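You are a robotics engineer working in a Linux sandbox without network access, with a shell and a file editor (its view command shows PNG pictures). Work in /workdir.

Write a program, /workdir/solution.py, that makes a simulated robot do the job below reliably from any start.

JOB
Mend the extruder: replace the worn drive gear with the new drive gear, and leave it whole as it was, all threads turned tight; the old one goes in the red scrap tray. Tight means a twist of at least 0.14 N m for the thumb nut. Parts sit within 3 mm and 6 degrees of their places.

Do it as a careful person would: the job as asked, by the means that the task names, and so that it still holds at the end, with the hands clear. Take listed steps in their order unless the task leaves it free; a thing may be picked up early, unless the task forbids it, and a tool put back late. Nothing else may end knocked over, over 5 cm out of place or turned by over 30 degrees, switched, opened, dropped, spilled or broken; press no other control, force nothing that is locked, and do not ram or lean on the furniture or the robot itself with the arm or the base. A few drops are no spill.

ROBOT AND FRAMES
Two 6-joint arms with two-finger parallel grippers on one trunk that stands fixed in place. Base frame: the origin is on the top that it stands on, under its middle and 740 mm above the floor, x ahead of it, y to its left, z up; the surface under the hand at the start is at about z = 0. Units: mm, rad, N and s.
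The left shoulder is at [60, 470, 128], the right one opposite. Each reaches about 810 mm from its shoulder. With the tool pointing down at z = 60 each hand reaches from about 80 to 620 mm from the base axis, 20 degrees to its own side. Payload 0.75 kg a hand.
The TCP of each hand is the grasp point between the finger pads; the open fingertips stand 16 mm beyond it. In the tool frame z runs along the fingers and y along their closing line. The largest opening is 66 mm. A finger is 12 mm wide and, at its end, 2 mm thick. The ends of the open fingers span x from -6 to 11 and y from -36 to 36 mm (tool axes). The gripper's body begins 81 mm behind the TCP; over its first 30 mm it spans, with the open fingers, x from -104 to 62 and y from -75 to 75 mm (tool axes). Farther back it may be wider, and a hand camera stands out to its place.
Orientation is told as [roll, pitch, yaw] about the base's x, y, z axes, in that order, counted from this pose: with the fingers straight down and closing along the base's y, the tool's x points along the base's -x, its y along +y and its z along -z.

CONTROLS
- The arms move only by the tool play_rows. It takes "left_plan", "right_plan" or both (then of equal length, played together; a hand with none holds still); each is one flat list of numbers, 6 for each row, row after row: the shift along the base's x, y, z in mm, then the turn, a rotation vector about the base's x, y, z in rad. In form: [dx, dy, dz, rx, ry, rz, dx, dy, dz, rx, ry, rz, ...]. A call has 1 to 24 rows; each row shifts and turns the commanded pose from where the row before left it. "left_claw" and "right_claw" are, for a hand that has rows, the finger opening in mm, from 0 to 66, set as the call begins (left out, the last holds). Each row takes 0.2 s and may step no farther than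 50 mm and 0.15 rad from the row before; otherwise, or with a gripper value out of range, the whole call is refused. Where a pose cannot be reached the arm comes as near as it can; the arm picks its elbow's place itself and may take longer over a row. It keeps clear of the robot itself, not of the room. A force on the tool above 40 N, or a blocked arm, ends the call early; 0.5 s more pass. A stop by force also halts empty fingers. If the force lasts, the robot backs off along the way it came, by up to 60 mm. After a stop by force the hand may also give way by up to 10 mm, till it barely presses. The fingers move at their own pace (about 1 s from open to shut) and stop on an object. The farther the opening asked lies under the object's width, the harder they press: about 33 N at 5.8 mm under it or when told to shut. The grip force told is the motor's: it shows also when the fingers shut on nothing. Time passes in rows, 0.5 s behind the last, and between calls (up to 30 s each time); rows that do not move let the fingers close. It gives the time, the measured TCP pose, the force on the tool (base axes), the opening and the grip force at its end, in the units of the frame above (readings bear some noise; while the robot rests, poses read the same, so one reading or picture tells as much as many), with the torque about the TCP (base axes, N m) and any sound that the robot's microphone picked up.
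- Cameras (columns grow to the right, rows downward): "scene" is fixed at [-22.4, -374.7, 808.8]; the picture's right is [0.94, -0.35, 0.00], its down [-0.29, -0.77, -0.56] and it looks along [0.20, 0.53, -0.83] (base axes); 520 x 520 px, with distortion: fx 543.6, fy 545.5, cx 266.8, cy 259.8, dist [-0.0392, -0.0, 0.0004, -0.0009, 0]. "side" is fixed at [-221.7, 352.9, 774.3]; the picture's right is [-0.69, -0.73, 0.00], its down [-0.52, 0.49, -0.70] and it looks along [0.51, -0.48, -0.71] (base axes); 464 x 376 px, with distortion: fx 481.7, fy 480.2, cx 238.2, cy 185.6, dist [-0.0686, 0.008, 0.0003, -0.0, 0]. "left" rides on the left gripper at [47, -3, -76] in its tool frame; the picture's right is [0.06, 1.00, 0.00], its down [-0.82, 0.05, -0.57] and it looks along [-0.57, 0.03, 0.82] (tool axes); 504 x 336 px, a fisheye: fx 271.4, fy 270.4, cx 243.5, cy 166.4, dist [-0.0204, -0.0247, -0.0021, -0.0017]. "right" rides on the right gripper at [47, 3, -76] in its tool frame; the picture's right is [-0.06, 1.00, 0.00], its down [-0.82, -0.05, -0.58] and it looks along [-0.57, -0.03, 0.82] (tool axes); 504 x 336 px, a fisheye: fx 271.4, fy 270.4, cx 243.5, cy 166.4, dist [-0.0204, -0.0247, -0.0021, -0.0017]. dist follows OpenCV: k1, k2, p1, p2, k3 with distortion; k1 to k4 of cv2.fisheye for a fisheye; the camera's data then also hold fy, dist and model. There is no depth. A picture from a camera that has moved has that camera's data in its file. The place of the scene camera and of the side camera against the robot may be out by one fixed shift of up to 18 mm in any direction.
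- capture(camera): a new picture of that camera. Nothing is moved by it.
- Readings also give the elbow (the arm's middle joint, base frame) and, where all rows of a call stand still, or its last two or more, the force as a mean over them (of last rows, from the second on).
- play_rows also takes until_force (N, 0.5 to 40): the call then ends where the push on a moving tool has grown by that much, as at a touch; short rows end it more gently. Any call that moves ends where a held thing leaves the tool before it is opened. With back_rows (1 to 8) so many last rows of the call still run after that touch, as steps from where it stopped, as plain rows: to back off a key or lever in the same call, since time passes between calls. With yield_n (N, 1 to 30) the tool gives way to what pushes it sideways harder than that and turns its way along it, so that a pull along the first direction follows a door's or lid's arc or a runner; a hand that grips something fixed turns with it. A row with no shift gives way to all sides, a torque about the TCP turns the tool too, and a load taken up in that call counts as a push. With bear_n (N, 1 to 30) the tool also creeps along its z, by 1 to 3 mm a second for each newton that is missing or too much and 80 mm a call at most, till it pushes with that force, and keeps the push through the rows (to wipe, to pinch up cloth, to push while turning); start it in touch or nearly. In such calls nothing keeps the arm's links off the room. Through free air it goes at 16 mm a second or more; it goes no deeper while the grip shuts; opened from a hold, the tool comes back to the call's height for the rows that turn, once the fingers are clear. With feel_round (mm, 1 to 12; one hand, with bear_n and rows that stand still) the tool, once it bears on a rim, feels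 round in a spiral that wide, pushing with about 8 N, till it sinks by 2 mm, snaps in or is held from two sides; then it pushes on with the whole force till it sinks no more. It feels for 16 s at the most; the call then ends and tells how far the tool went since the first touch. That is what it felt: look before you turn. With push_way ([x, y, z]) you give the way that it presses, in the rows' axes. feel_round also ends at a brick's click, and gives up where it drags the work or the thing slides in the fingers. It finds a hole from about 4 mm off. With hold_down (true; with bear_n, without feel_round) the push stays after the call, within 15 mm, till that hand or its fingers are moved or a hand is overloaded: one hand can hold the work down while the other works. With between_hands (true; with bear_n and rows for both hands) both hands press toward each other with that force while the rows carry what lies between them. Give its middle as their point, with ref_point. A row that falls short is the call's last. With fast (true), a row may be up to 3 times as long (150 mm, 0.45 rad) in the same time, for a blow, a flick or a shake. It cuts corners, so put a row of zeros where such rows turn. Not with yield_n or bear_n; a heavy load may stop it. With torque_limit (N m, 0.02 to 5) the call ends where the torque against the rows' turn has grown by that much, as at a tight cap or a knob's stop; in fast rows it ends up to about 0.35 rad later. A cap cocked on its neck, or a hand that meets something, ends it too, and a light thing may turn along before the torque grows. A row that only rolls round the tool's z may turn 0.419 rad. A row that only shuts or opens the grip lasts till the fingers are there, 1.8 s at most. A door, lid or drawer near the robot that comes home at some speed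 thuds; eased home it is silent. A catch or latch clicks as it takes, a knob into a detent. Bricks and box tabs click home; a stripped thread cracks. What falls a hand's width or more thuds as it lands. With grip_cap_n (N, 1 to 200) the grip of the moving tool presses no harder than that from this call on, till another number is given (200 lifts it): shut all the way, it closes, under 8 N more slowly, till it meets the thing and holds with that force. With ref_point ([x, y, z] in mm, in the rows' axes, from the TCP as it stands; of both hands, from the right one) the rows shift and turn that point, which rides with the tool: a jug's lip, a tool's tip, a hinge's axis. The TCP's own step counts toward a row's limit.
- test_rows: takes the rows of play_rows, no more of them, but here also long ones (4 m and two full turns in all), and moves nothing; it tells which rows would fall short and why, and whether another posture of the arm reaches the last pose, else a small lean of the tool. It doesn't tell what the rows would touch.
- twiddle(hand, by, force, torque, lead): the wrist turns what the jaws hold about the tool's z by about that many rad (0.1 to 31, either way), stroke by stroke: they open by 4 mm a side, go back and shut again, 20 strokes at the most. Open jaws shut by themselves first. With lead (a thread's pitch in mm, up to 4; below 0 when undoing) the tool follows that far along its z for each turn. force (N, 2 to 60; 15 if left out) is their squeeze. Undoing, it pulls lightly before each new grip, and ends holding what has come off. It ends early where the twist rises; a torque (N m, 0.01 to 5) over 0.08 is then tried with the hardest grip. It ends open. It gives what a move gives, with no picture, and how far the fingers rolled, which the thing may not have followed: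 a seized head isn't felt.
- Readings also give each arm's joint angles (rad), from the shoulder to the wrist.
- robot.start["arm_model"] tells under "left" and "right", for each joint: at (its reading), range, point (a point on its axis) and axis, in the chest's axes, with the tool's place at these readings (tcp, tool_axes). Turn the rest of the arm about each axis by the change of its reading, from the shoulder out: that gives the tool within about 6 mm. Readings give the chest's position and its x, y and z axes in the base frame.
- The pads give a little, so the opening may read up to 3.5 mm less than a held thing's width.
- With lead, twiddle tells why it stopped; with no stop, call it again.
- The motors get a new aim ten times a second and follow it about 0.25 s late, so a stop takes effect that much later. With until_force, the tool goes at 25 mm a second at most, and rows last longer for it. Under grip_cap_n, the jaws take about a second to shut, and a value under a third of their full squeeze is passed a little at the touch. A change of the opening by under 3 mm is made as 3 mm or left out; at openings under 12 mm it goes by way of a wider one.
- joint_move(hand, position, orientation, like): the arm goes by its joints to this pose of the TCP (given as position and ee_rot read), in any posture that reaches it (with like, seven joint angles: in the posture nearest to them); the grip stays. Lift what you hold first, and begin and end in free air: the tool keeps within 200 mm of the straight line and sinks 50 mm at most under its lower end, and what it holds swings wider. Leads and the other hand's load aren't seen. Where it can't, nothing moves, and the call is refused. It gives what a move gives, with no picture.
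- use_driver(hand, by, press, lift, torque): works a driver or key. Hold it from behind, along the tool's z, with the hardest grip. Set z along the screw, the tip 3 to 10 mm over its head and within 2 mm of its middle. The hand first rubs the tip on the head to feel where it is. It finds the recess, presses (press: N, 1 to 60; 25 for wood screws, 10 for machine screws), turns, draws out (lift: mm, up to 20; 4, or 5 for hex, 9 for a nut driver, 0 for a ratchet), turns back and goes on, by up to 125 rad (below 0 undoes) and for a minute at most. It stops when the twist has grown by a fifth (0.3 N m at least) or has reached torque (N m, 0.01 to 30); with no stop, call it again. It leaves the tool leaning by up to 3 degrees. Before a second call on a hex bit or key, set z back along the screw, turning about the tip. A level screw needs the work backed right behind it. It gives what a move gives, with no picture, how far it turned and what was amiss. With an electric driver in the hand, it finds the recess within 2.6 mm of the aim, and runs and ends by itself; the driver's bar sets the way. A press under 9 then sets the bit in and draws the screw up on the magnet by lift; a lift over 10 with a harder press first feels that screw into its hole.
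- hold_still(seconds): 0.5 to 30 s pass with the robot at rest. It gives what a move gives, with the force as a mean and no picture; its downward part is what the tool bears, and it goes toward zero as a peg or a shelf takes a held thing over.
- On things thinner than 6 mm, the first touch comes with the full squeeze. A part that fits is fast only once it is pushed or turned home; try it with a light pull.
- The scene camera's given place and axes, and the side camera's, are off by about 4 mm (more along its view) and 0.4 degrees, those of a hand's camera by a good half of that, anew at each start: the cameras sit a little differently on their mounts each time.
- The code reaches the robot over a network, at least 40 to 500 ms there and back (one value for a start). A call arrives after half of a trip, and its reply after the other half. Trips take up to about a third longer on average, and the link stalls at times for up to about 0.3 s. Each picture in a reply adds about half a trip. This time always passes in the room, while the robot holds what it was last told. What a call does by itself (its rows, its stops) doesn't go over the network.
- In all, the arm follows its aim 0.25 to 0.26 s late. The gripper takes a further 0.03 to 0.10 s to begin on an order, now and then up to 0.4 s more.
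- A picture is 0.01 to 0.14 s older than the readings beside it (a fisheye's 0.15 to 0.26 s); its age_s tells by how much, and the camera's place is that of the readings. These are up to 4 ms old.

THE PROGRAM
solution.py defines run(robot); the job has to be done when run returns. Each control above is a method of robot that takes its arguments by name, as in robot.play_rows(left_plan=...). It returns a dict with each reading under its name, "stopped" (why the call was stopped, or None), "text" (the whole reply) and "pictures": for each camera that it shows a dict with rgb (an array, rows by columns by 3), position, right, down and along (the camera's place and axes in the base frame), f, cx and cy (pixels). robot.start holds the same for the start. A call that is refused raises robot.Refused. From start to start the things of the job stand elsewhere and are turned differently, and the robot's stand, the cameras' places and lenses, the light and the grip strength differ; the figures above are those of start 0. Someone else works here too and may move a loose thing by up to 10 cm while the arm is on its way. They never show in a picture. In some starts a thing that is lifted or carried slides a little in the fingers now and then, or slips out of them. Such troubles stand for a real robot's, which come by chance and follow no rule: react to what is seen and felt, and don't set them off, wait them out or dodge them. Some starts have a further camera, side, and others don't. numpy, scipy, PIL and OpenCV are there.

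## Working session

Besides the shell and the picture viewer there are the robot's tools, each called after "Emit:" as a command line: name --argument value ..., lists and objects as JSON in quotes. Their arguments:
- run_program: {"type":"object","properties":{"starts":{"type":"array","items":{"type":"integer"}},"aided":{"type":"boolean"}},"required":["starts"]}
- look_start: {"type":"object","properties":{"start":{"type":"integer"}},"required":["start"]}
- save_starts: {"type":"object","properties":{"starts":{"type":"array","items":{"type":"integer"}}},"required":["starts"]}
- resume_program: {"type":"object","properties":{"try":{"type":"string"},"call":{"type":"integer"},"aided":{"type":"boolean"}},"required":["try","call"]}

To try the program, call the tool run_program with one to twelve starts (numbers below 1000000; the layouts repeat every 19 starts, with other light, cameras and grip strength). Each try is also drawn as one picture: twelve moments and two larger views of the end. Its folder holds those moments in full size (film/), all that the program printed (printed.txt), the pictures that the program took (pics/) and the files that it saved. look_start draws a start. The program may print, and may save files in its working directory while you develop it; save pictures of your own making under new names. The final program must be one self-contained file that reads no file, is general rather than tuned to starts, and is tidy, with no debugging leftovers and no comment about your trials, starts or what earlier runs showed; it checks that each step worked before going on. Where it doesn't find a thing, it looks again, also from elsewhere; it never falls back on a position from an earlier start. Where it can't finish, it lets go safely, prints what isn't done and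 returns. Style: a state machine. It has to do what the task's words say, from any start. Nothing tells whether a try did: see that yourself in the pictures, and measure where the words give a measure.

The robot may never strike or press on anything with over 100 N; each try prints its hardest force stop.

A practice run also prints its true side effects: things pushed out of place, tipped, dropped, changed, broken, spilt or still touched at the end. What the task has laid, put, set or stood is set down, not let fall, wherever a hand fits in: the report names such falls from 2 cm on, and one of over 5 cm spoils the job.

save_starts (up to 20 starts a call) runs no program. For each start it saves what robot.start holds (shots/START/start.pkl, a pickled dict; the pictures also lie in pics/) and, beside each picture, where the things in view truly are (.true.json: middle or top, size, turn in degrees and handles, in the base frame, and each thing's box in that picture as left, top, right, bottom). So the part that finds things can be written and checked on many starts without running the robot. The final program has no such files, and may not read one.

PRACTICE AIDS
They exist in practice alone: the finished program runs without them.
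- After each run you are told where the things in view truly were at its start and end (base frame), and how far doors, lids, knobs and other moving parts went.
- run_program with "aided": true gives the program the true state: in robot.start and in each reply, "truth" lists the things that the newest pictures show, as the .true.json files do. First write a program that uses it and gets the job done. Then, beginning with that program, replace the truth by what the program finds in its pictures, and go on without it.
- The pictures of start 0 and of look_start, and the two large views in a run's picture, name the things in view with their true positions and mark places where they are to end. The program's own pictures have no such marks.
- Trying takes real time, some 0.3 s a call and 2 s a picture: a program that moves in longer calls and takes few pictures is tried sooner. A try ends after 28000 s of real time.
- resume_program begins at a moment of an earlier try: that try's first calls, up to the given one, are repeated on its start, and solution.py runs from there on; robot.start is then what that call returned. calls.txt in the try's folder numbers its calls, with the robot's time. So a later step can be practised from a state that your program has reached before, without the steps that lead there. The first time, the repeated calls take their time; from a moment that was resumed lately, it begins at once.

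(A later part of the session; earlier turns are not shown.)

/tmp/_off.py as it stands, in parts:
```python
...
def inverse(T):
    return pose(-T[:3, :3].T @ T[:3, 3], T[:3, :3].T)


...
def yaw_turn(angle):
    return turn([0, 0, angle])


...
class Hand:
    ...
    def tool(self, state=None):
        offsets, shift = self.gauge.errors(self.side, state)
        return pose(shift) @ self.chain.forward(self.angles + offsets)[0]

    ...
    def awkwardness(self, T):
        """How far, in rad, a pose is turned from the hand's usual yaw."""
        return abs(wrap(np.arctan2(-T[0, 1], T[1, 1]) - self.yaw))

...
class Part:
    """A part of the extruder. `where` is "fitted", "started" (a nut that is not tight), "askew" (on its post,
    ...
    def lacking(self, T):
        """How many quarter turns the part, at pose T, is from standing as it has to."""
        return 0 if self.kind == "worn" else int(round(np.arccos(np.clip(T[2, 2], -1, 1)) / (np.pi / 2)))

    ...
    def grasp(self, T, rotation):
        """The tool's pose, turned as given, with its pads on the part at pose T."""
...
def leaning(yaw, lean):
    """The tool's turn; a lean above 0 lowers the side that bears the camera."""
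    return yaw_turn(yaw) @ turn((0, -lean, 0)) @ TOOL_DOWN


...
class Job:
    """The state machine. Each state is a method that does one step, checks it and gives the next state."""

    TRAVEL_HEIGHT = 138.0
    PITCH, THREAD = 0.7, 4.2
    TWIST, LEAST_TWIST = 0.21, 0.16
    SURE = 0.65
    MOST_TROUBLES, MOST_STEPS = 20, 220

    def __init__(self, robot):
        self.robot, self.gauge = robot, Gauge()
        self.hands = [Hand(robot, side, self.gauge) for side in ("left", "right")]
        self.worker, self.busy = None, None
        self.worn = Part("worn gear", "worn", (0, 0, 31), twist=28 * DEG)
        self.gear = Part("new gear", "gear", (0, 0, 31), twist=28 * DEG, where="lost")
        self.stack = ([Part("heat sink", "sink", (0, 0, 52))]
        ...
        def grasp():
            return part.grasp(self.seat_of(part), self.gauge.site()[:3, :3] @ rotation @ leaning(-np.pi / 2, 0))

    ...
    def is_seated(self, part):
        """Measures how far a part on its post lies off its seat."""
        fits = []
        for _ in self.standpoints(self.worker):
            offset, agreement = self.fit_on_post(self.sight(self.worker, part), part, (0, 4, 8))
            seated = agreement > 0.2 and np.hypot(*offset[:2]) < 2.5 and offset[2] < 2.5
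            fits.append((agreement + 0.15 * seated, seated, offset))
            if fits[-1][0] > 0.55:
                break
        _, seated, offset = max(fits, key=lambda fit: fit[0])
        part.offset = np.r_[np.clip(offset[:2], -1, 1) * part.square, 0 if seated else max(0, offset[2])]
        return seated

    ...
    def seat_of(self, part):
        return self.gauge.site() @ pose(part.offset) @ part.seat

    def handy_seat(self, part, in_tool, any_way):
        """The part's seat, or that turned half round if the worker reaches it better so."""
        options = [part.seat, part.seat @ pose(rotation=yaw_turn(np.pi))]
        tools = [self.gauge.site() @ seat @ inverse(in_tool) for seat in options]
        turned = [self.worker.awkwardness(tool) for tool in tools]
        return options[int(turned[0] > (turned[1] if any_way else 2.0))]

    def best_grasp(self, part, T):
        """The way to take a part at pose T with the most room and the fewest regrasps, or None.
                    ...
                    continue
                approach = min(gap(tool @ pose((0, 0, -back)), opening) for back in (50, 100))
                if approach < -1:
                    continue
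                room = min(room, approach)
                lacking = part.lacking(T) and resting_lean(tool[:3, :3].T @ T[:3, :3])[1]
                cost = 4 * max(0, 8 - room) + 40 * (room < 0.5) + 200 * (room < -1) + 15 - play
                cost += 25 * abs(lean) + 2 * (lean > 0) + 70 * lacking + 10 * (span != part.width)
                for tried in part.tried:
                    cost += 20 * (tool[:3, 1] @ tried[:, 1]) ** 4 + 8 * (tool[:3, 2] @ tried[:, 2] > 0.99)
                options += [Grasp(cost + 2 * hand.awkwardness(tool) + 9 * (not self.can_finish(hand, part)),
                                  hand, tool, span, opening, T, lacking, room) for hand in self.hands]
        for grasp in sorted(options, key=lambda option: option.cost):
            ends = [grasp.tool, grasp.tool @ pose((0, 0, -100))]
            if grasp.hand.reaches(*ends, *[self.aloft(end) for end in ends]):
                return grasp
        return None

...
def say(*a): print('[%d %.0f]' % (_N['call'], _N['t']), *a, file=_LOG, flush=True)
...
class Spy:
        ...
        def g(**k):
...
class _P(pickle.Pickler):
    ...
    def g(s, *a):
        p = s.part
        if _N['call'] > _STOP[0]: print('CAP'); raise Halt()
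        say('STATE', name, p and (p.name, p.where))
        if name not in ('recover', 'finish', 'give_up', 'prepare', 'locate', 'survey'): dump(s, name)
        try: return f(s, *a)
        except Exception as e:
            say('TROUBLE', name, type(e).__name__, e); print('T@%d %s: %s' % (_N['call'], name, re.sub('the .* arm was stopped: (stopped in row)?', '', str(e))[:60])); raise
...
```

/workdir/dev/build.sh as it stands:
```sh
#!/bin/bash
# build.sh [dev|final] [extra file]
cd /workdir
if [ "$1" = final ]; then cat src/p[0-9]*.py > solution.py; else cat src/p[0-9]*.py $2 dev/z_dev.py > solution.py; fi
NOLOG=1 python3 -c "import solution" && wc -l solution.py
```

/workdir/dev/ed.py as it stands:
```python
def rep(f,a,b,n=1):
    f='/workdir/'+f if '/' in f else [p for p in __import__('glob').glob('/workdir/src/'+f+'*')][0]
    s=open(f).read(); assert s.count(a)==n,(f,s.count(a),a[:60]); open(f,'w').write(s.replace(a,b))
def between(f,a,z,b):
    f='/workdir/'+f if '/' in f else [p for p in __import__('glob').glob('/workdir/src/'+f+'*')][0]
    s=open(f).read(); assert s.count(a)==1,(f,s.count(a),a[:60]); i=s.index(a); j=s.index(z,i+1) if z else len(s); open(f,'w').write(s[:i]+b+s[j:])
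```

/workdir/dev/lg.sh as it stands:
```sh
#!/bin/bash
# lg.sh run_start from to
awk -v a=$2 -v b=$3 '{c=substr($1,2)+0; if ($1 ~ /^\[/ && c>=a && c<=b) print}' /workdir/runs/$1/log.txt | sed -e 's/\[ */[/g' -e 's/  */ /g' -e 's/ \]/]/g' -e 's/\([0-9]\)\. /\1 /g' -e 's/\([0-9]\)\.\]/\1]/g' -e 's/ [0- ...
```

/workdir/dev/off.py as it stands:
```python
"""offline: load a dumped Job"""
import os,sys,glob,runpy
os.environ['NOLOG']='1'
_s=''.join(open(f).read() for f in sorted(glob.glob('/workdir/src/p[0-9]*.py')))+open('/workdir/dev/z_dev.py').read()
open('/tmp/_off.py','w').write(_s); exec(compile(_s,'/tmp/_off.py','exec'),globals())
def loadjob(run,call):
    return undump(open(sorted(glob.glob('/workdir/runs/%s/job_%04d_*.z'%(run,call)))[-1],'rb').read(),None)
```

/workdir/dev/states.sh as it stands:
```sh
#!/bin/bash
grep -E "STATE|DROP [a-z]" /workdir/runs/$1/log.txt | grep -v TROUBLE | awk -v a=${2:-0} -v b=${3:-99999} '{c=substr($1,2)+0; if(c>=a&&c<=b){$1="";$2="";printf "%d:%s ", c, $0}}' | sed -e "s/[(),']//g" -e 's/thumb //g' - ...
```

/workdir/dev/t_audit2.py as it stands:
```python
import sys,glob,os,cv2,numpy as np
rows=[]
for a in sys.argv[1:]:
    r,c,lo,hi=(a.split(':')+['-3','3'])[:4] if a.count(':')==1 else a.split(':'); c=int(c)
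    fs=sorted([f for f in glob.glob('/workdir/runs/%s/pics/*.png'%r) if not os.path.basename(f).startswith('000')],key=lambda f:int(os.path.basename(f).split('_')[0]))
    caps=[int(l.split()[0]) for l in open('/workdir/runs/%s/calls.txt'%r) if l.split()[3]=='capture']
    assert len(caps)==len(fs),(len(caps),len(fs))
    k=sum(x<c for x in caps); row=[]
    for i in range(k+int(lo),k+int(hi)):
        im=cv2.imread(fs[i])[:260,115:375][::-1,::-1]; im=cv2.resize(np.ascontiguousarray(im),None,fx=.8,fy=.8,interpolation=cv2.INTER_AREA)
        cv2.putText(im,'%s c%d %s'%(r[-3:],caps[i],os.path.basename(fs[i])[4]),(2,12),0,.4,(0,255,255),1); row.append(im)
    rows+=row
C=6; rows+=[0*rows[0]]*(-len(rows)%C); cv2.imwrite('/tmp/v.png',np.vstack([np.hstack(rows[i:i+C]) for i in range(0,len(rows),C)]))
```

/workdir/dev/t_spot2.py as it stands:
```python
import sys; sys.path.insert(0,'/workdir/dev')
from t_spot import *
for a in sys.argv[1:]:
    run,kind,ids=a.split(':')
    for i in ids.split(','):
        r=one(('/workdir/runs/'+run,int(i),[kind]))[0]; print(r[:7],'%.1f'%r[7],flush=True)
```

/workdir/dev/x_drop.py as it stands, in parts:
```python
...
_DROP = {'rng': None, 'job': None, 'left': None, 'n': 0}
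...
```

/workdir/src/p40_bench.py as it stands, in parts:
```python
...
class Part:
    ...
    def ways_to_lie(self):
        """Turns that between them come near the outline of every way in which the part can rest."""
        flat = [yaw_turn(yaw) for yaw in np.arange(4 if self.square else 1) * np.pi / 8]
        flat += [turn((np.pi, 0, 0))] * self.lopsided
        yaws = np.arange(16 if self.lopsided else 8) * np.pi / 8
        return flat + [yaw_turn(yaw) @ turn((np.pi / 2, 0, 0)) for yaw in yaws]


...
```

View /tmp/v.png

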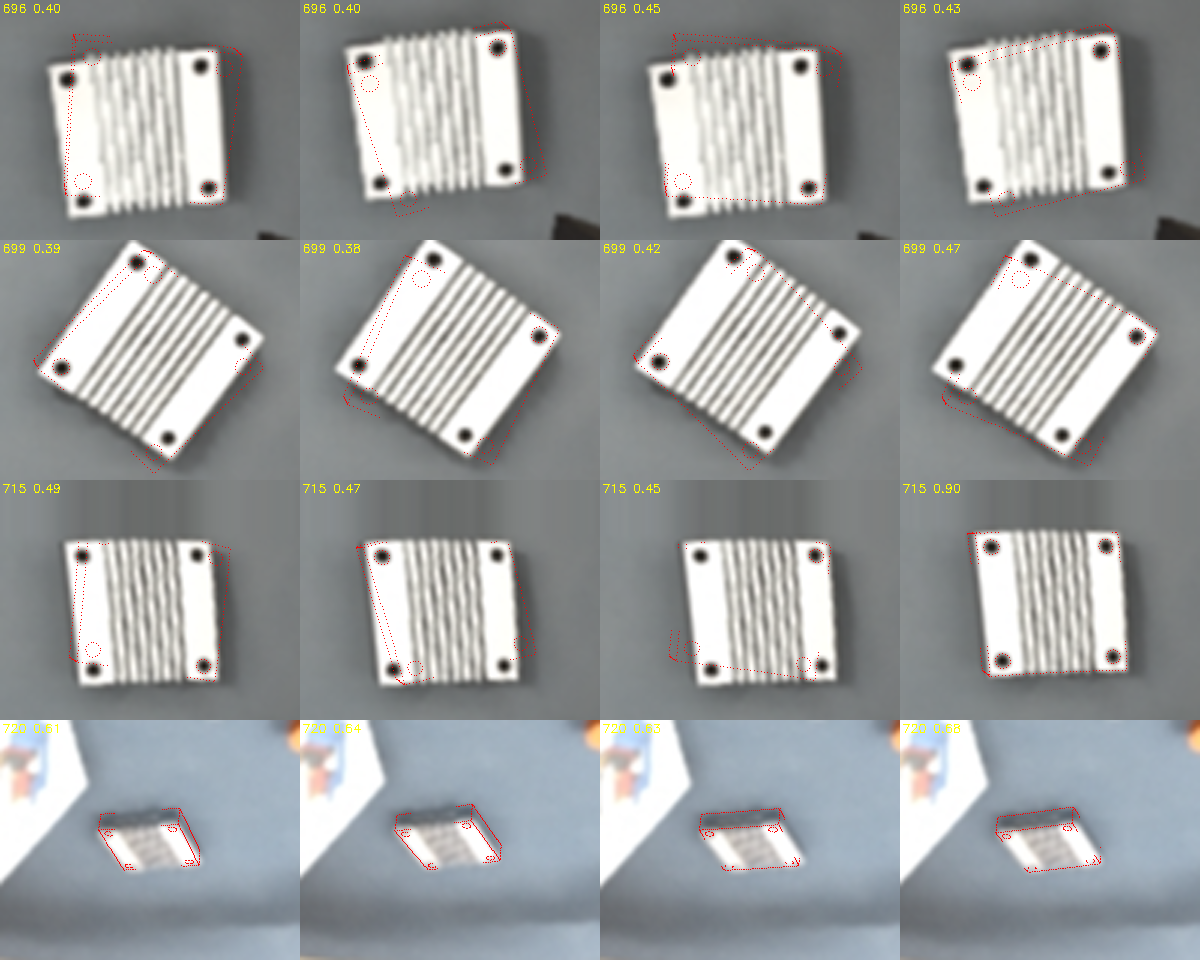

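```bash
cd /workdir; export OMP_NUM_THREADS=1; cat > /tmp/e.py <<'EOF'
import sys; sys.path.insert(0,'/workdir/dev')
from ed import *
rep('p40','flat = [yaw_turn(yaw) for yaw in np.arange(4 if self.square else 1) * np.pi / 8]','flat = [yaw_turn(yaw) for yaw in np.arange(10 if self.square else 1) * np.pi / 20]')
EOF
python3 /tmp/e.py; python3 dev/t_spot2.py 038_start217:sink:693,696,699,715,720,723,743; W=135 dev/lg.sh 038_start218 472 548 | grep -v " fit [0-9]* frame\|grip" | cut -c1-125 | head -75
```

```text
('sink', '038_start217', 693, False, 1.0, 5, array([295., 372.,   6.])) 5.1
('sink', '038_start217', 696, True, 0.93, 5, array([295., 373.,   6.])) 6.3
('sink', '038_start217', 699, True, 0.81, 4, array([295., 371.,   7.])) 5.1
('sink', '038_start217', 715, False, 0.88, 6, array([295., 373.,   7.])) 4.3
('sink', '038_start217', 720, False, 0.4, 13, array([297., 380.,   6.])) 5.8
('sink', '038_start217', 723, False, 0.52, 6, array([295., 373.,   5.])) 5.6
('sink', '038_start217', 743, False, 1.0, 6, array([295., 373.,   6.])) 5.3
472 move r settle [322.5 -22 21.5] miss [0.3 1 0.6 0.2 -0.2 0.3] F [-2 -2 0.9] op 30.9
473 move r settle [322.5 -22 21.5] miss [-0.6 -0 -0.6 -0.1 -0 -0.2] F [-1.8 -1.9 -0.6] op 30.9
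473 TRUE new drive gear [323.0, -27.0, 9.0] 0 thought [322.5 -24.5 6.3] 0
475 move r feel [324.1 -21.3 30.7] miss [-0.3 -0.8 -0.4 -0.1 -0 0.1] F [0.3 0.7 -1.6] op 14.7
476 move r feel [324.1 -21.3 39] miss [-0.4 -0.3 -1.4 -0.1 0 0.1] F [0 0.8 -2.3] op 14.7
477 move r feel [324.1 -21.3 47.3] miss [0.1 0.4 -0.1 0.1 -0.1 0.1] F [-0.5 0.2 -2.7] op 14.7
479 fit 58 gear ag 0.79 n 94 moved [-0.2 -0.6 -0.7 0.5 -0 -0]
479 hold new gear [4.2 -0.1 15.8] lean 0.6
479 STATE fit ('new gear', 'held')
480 move r travel [252.2 -64.5 135.9] miss [-0.4 0.5 1.9 0.3 -0.1 0.4] F [0.8 1.9 1] op 14.7
482 fit 59 gear ag 0.82 n 95 moved [-0 -0 -0.2 0.3 0 0]
482 hold new gear [4.3 -0.1 15.7] lean 0.9
483 move r fit [252.2 -64.5 86.7] miss [-1 -1.8 -2.2 -0.3 0 -0.3] F [0.4 0.3 1.8] op 14.7
485 fit 61 gear ag 0.61 n 95 moved [0 0 -0.1 0.1 -0 -0]
485 fit 62 gear ag 0.63 n 95 moved [0 0.1 -0.4 0.2 -0 -0]
485 hold new gear [4.3 -0.1 15.6] lean 1.0
486 move r fit [252.1 -64.5 77.6] miss [0.6 0.5 -0.5 -0.2 0.3 -0.1] F [1.1 1.3 0.4] op 14.7
488 fit 64 gear ag 0.66 n 95 moved [0 0 -0.1 0 -0 -0]
488 fit 65 gear ag 0.64 n 95 moved [0 0.1 -0.4 -0.1 -0 -0]
488 hold new gear [4.4 -0.1 15.5] lean 1.1
489 move r settle [252.2 -64.4 75.5] miss [1.2 1.7 0.7 0.4 0 -0.1] F [-1.8 -3.4 0.6] op 14.7
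490 move r settle [252.2 -64.4 75.5] miss [-0.2 -0.4 0.2 -0 -0.1 -0.1] F [-1.9 -2.6 -0.3] op 14.7
491 move r feel [252.2 -64.4 73.2] miss [-0.8 -1.4 -1.5 -0.2 0.1 0.1] F [0.7 0.3 0.8] op 14.7
492 move r feel [252.2 -64.4 71] miss [-0.9 -1.3 -1.9 -0.1 0.1 0.1] F [-0.1 1 0.4] op 14.7
493 move r feel [252.2 -64.4 68.9] miss [-1 -1.3 -1.8 -0.1 0.1 0.1] F [0.4 0.8 1.6] op 14.7
494 move r feel [252.2 -64.4 66.7] miss [-0.9 -1.3 -3.4 -0.1 0.1 0.1] F [-0.3 0.3 8.1] op 14.7
495 STOPPED stopped in row 2 (right hand): it sank and bears again, or is held from two sides; the commanded pose is now the 
495 seek went [9.46 -0.71 -7.07] F [0.6 -0.4 4.1]
495 TROUBLE fit Trouble the new gear does not go on
495 STATE recover ('new gear', 'held')
497 move r feel [262.7 -64 67] miss [0.6 1.5 2.2 0.3 -0.2 -0] F [0.7 1.7 -1.6] op 14.7
498 move r feel [262.7 -64 71] miss [0.9 2 3.3 0.4 -0.3 -0] F [0.3 0.1 -2.1] op 14.7
499 move r feel [262.7 -64 75] miss [1.1 2.4 4.2 0.5 -0.2 -0] F [0 0.5 -3] op 14.7
500 move r lift [261.6 -66.4 138] miss [1.2 2.3 4.3 0.2 -0.2 -0.2] F [0.3 -0.5 -1.8] op 14.7
501 STATE fit ('new gear', 'held')
502 move r travel [252.2 -64.4 135.5] miss [1.4 -0.8 0.8 -0.1 0.1 -0.2] F [-0.5 0.1 0.9] op 14.7
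504 fit 67 gear ag 0.84 n 94 moved [0 0 -0.1 -0 0 0]
504 hold new gear [4.4 -0 15.4] lean 1.0
505 move r settle [252.2 -64.4 129.5] miss [-1.1 0.2 -3.5 -0.2 0.1 0.2] F [0.7 2.5 0.2] op 14.7
506 move r fit [252.2 -64.4 86.5] miss [-0.7 0.4 0.4 0.3 -0.1 0.1] F [-0.4 -0.2 1.3] op 14.7
508 fit 69 gear ag 0.65 n 95 moved [-0.1 0 -0.1 -0 0 0]
508 fit 70 gear ag 0.65 n 95 moved [-0.1 0 -0.2 -0.1 0 0]
508 hold new gear [4.4 -0.1 15.4] lean 1.0
509 move r fit [252.1 -64.4 77.4] miss [-0.7 -0.2 -2.7 -0.4 0 0.1] F [0.5 1 0.9] op 14.7
511 fit 72 gear ag 0.67 n 95 moved [-0 0 -0.1 0 0 0]
511 fit 73 gear ag 0.67 n 95 moved [-0 0 -0.2 0.1 -0 -0]
511 hold new gear [4.5 -0.1 15.3] lean 1.1
512 move r settle [252 -64.4 75.4] miss [0.8 0.4 3.3 -0.3 0.1 -0.1] F [0.3 -0.7 0.8] op 14.7
513 move r settle [252 -64.4 75.4] miss [0.3 0.4 2.7 0.2 -0 -0.2] F [-1.3 -3.4 -0.5] op 14.7
514 move r settle [252 -64.4 75.4] miss [0.2 0.3 0.8 0.4 -0.1 0] F [0.4 0.1 -1.6] op 14.7
515 move r feel [252 -64.4 72.5] miss [-0.2 -1.2 -2.5 -0.1 -0.1 0] F [0.5 0.9 -0.3] op 14.7
516 move r feel [252 -64.4 70.5] miss [-0.3 -0.7 -1.4 -0.2 0.1 0] F [-0.3 0.7 0.3] op 14.7
517 move r feel [252 -64.4 68.5] miss [-0.4 -1.1 -1.7 -0.1 0.1 0] F [0.8 0 2.4] op 14.7
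518 move r feel [252 -64.4 66.4] miss [-0.4 -1.1 -3.6 -0.2 0.2 0] F [-0.2 0.5 8.6] op 14.7
519 STOPPED stopped in row 2 (right hand): it sank and bears again, or is held from two sides; the commanded pose is now the 
519 seek went [9.56 0.01 -7.08] F [1 0.3 1.3]
519 TROUBLE fit Trouble the new gear does not go on
519 STATE recover ('new gear', 'held')
521 move r feel [261.8 -64.3 66.2] miss [0.1 1.4 2.2 0.3 -0.3 0.1] F [0.4 0.7 -1.2] op 14.7
522 move r feel [261.8 -64.3 69.2] miss [0.2 1.7 3.2 0.2 -0.2 0.1] F [-0.2 -0.2 -2.6] op 14.7
523 move r feel [261.8 -64.3 72.2] miss [0.1 2.1 3.2 0.3 -0.2 -0] F [1.9 0.8 -3.8] op 14.7
524 move r feel [261.8 -64.3 75.2] miss [0.7 2.6 3.4 0.7 -0.3 -0] F [1.1 -0.8 -1.8] op 14.7
525 move r lift [261.2 -66.9 138] miss [1.7 1.8 3.3 0.3 -0.3 -0.1] F [-0.8 -0.2 -2.4] op 14.7
526 STATE fit ('new gear', 'held')
527 move r travel [252 -64.4 135.4] miss [1 0.1 0.8 0 -0.1 -0.3] F [2.5 2.8 0.1] op 14.7
529 fit 75 gear ag 0.85 n 95 moved [0.1 0 -0 -0.1 0 0]
529 hold new gear [4.5 -0 15.3] lean 1.0
530 move r settle [252.1 -64.4 129.3] miss [-1.6 0.4 -2.6 -0.1 0.3 0.3] F [1.6 2.8 -0.2] op 14.7
531 move r settle [252.1 -64.4 129.3] miss [0.5 -0.2 0.5 -0.1 0.2 0] F [-0.5 -0.2 1.5] op 14.7
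532 move r fit [252.1 -64.4 86.3] miss [-0.6 -0.2 -0.2 0.3 -0.1 -0] F [1 1.5 0.2] op 14.7
534 fit 77 gear ag 0.63 n 95 moved [-0.1 -0 0 -0 -0 -0]
534 fit 78 gear ag 0.63 n 95 moved [-0.1 -0 0.1 -0.1 0 0]
534 hold new gear [4.5 -0.1 15.3] lean 1.0
535 move r fit [252 -64.4 77.4] miss [-0.9 -0.1 -0.3 -0.5 0.1 0.2] F [1.7 3.2 -0.7] op 14.7
537 fit 80 gear ag 0.71 n 95 moved [-0 0 -0.1 0.1 -0 -0]
```

```bash
cd /workdir; dev/states.sh 038_start216 540 800; W=135 dev/lg.sh 038_start216 574 596 | grep -v "grip" | cut -c1-125 | tail -26; p=038_start; python3 dev/t_audit2.py ${p}216:593:-5:1 ${p}216:693:-5:1 ${p}216:760:-5:1
```

```text
543:check_seat heat sink askew 545:pick_up spacer loose 564:fit spacer held 591:check_seat spacer askew 593:recover spacer askew 597:lift_off spacer askew 616:fit spacer held 634:check_seat spacer askew 637:pick_up spacer loose 655:fit spacer held 685:check_seat spacer askew 693:recover spacer askew 697:lift_off spacer askew 720:fit spacer held 750:check_seat spacer askew 752:pick_up fan loose 772:fit fan held 795:check_seat fan askew 797:pick_up nut loose 
575 move l feel [277.6 58.4 108.6] miss [-0.1 -0.8 1.9 -0.3 -0 0.1] F [-0.7 2.1 0.5] op 10.8
576 move l feel [277.6 58.4 106.6] miss [0.5 -0.6 0.6 0 -0.2 0.1] F [2 -3.6 -1] op 10.8
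577 move l feel [277.6 58.4 104.6] miss [-0.1 -0.3 0.1 0.1 0.1 0.1] F [-2.3 1.9 -0.9] op 10.8
578 move l feel [277.6 58.4 101.6] miss [-0.2 -0.5 0.5 -0.1 -0 0.1] F [0.7 -1.9 1.2] op 10.8
579 move l feel [277.6 58.4 98.7] miss [-0.3 -0.4 -0.4 -0.2 -0 0.1] F [-0.5 2 1.2] op 10.8
580 move l feel [277.6 58.4 95.8] miss [-0.2 -0.3 -0.6 -0.2 -0 0] F [0.4 0.7 0.3] op 10.8
581 move l feel [277.6 58.4 92.9] miss [-0.1 -0.3 -0.3 -0.2 -0 0] F [-0.9 0.7 2] op 10.8
582 move l feel [277.6 58.4 90] miss [0.1 -0.4 0 -0.2 -0 0] F [0.7 1.1 2] op 10.8
583 move l feel [277.6 58.4 87.1] miss [-0.2 -0.4 -0.3 -0.2 -0 -0] F [-0.9 1.2 1.7] op 10.8
584 move l feel [277.6 58.4 84.2] miss [-0.1 -0.4 -0.6 -0.2 -0 -0] F [0.2 0.4 1.5] op 10.8
585 move l feel [277.6 58.4 81.4] miss [-0.1 -0.4 -0.9 -0.2 -0 -0] F [0 1.4 7.1] op 10.8
586 move l feel [277.6 58.4 78.5] miss [-0.1 -0.4 -3.8 -0.2 -0 -0] F [-0.2 2.8 10.1] op 10.8
589 fit 96 spacer ag 0.48 n 61 moved [-0 0.1 0.1 -0.1 -0 -0]
589 fit 97 spacer ag 0.47 n 60 moved [0 0.1 -0.2 -2.1 -0.1 -0.1]
589 hold spacer [1.9 -0.1 12.1] lean -0.1
589 fit 98 frame ag 0.69 n 264 moved [-0.3 -0.3 0.2 0 -0.1 -0]
591 move l lift [277.7 57.6 113.6] miss [0 0.9 -1.7 0.3 0.1 -0.1] F [0.3 0.6 -1.5] op 26.8
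591 STATE check_seat ('spacer', 'askew')
593 fit 99 frame ag 0.74 n 288 moved [0.1 -0.5 0.2 0 0.1 -0.1]
593 fit 100 spacer ag 0.88 n 88 moved [0.1 1.6 -2.2 0 -0 -0]
593 fit 101 spacer ag 0.88 n 88 moved [0.1 -0.5 0.5 -0 -0 -0]
593 fit 102 spacer ag 0.88 n 88 moved [0.1 -2.6 3.2 -0 -0 -0]
593 seated spacer False [0 -0 2.76]
593 TROUBLE check_seat Trouble the spacer does not sit in its place
593 STATE recover ('spacer', 'askew')
596 move l lift [278.4 55.2 138] miss [-0.4 0.3 2.5 -0.2 -0 0.1] F [-0.6 -0.5 -1] op 26.8
```

View /tmp/v.png

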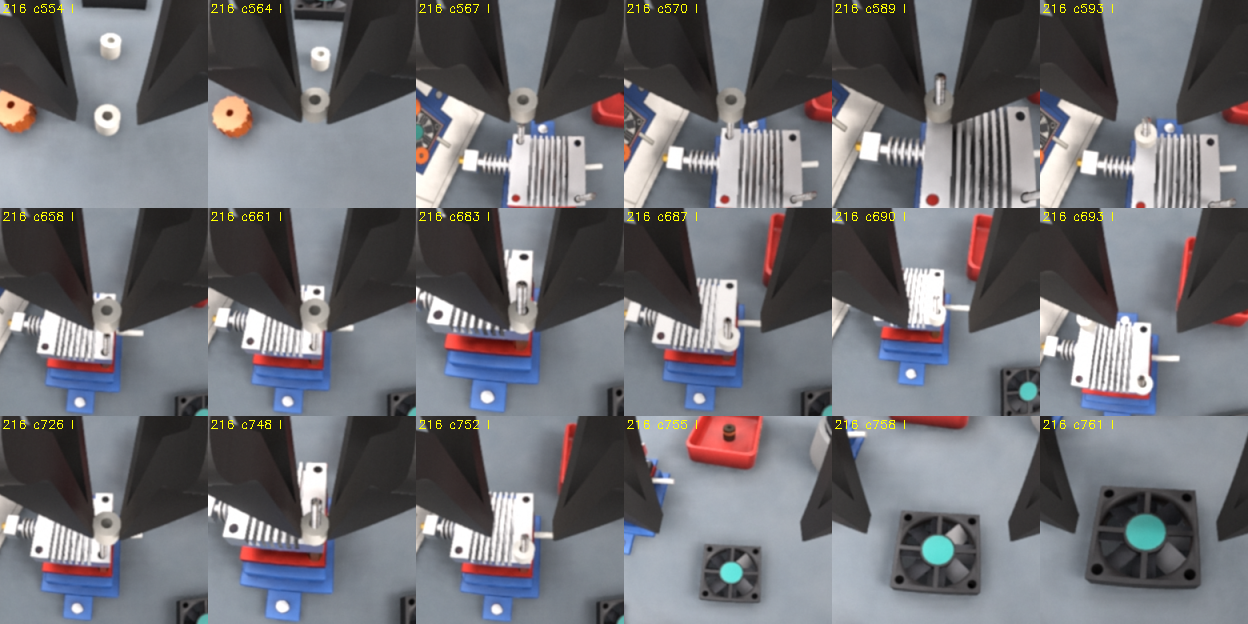

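```bash
cd /workdir; W=110 dev/lg.sh 038_start216 685 693 | grep -v " move \|frame"; W=110 dev/lg.sh 038_start216 750 752 | grep -v " move \|frame";  W=110 dev/lg.sh 038_start216 634 637 | grep -v " move \|frame"; echo; grep -h "seated .* False" runs/03[0-8]*/log.txt | sed 's/^[^s]*//' | sort | head -30
```

```text
685 STATE check_seat ('spacer', 'askew')
687 fit 130 spacer ag 0.18 n 74 moved [-0.1 0.1 -0.1 0 -0 -0]
687 fit 131 spacer ag 0.18 n 88 moved [0 -0 0 -0 -0 -0]
687 fit 132 spacer ag 0.20 n 88 moved [-0 -0.1 0.1 0 0 0]
690 fit 134 spacer ag 0.04 n 64 moved [-0 -0.1 0.2 -0 0 0]
690 fit 135 spacer ag 0.08 n 89 moved [-0.1 0 -0 -0 -0 -0]
690 fit 136 spacer ag 0.16 n 89 moved [-0.2 -0.1 0.1 -0 0 0]
693 fit 138 spacer ag 0.01 n 65 moved [-0.1 0 -0.1 -0 0 0]
693 fit 139 spacer ag 0.44 n 90 moved [-0.7 0 -0.5 0 0 0]
693 fit 140 spacer ag 0.12 n 91 moved [-0 0.1 -0.3 0 0 0]
693 seated spacer False [-0 0 4.43]
693 TROUBLE check_seat Trouble the spacer does not sit in its place
693 STATE recover ('spacer', 'askew')
750 STATE check_seat ('spacer', 'askew')
752 fit 155 spacer ag 0.58 n 88 moved [0.1 1 -1.2 0 0 0]
752 fit 156 spacer ag 0.56 n 88 moved [0.1 -0.8 1 0 -0 -0]
752 fit 157 spacer ag 0.38 n 88 moved [0.2 -1.6 1.8 0 -0 -0]
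752 seated spacer True [0 -0 0]
752 STATE pick_up ('fan', 'loose')
634 STATE check_seat ('spacer', 'askew')
637 fit 114 spacer ag 0.89 n 88 moved [-0.1 1.6 -1.7 -0 0.1 0]
637 fit 115 spacer ag 0.89 n 88 moved [-0.1 -0.6 1.1 -0 0.1 0]
637 fit 116 spacer ag 0.89 n 88 moved [-0.1 -2.7 3.7 -0 0 0]
637 seated spacer True [-0 -0 0]
637 STATE pick_up ('spacer', 'loose')

seated spacer False [ 0.   -0.    2.76]
seated spacer False [-0.    0.    2.61]
seated spacer False [-0.    0.    4.43]
seated spacer False [-0.   -0.    3.04]
seated spacer False [-0.   -0.    3.05]
```

```bash
cd /workdir; export OMP_NUM_THREADS=1; cat > /tmp/e.py <<'EOF'
import sys; sys.path.insert(0,'/workdir/dev')
from ed import *
rep('p50','''        """Measures how far a part on its post lies off its seat."""
''','''        """Measures how far a part on its post lies off its seat. A spacer, which shows poorly on the heat sink,
        has been felt home and counts as seated unless it is clearly seen higher up."""
''')
rep('p50','''            seated = agreement > 0.2 and np.hypot(*offset[:2]) < 2.5 and offset[2] < 2.5
''','''            if part.kind == "spacer":
                seated = agreement < 0.55 or offset[2] < 5.5
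            else:
                seated = agreement > 0.2 and np.hypot(*offset[:2]) < 2.5 and offset[2] < 2.5
''')
rep('p50','''        return options[int(turned[0] > (turned[1] if any_way else 2.0))]
''','''        return options[int(turned[0] > (turned[1] if any_way else self.MOST_AWKWARD))]
''')
rep('p50','''    SURE = 0.65
''','''    SURE, MOST_AWKWARD = 0.65, 2.0
''')
rep('p50','''                for tried in part.tried:
''','''                if part.square and not part.lacking(T):
                    cost += 9 * (self.worker.awkwardness(self.seat_of(part) @ inverse(T) @ tool) > self.MOST_AWKWARD)
                for tried in part.tried:
''')
EOF
python3 /tmp/e.py; cat > /tmp/t.py <<'EOF'
import sys; sys.path.insert(0,'/workdir/dev')
from off import *
for run,call in (('038_start217',781),('038_start217',743),('038_start217',657),('038_start217',934),('038_start216',752)):
    j=loadjob(run,call); p=j.part; g=j.best_grasp(p,p.pose)
    print(run,call,p.name,g.hand.side,'cost %.1f'%g.cost,'awk pick %.2f'%g.hand.awkwardness(g.tool),'awk seat %.2f'%j.worker.awkwardness(j.seat_of(p)@inverse(g.part_pose)@g.tool),'room %.1f'%g.room, 'lean %.0f'%np.degrees(np.arccos(-g.tool[2,2])))
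EOF
python3 /tmp/t.py; cat dev/x_drop.py; grep -h "roll 0.07" runs/038_start212/log.txt | tail -3 | cut -c1-160
```

```text
038_start217 781 heat sink left cost 3.1 awk pick 1.57 awk seat 1.56 room 57.8 lean 0
038_start217 743 heat sink left cost 31.2 awk pick 0.21 awk seat 0.01 room 44.8 lean 24
038_start217 657 heat sink left cost 0.0 awk pick 0.00 awk seat 0.01 room 42.0 lean 0
038_start217 934 fan left cost 0.0 awk pick 0.00 awk seat 0.01 room 13.7 lean 0
038_start216 752 fan left cost 0.0 awk pick 0.00 awk seat 0.00 room 9.4 lean 0

import inspect as _insp
_DROP = {'rng': None, 'job': None, 'left': None, 'n': 0}
_ji = Job.__init__
def _jinit(s, robot):
    _ji(s, robot); _DROP['job'] = s; _DROP['rng'] = np.random.default_rng(int(abs(robot.start['left_position'][0] * 1e3 + robot.start['right_position'][1] * 10)))
Job.__init__ = _jinit; Job.MOST_TROUBLES = 40; Job.MOST_STEPS = 500
_pl = Hand.play
def _play(s, commands, opening=None, **o):
    job, rng = _DROP['job'], _DROP['rng']; part = job and job.held_by(s)
    names = [f.function for f in _insp.stack()[1:5]]
    if part and 'travel' in names and len(commands) > 8 and _DROP['n'] < DROPS and rng.random() < CHANCE:
        m = int(len(commands) * rng.uniform(*WHEN)); m = min(max(m, 1), len(commands) - 3); _DROP['n'] += 1
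        _pl(s, commands[:m]); _pl(s, commands[m:m + 3], min(66, s.opening + 14)); s.restart_from_reading(); s.grip(0)
        s.stopped = 'DROP ' + part.name; say('DROP', part.name, s.tool()[:3, 3]); return
    _pl(s, commands, opening, **o)
Hand.play = _play
_rc = Job.recover
def _recover(s):
    if len(s.troubles) > 3 and len(set(s.troubles[-3:])) == 1 and 'DROP' not in s.troubles[-1]: print('HALT'); raise Halt()
    return _rc(s)
Job.recover = _recover
[907 1350]   roll 0.07 got 0.04 {} at [135.9  96.8 105.6] F [-0.4 -0.8  1.8] M [ 0.09 -0.07  0.23] op 19.4
[908 1351]   roll 0.07 got 0.06 {} at [135.9  96.8 105.5] F [-0.6 -2.1 -0.7] M [-0.02  0.    0.27] op 19.4
[909 1352]   roll 0.07 got 0.06 {} at [135.9  96.8 105.5] F [-0.3 -0.6 -1.7] M [-0.05  0.    0.24] op 19.4
```

```bash
cd /workdir; (echo "DROPS, CHANCE, WHEN = 2, 0.13, (0.1, 0.9)"; cat dev/x_drop.py; cat <<'EOF'

_gp = Part.grips
def _grips(s, T):
    job = _DROP['job']; g = _gp(s, T)
    if job and s.square and T[2, 2] > 0.7 and int(job.robot.start['left_position'][1] * 10) % 2:
        q = [x for x in g if 1 < job.worker.awkwardness(job.seat_of(s) @ inverse(T) @ s.grasp(T, leaning(x[0], 0))) < 2]
        if q: say('QUARTER'); return q
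    return g
Part.grips = _grips
EOF
) > /tmp/x.py; dev/build.sh dev /tmp/x.py
```

```text
2310 solution.py
```

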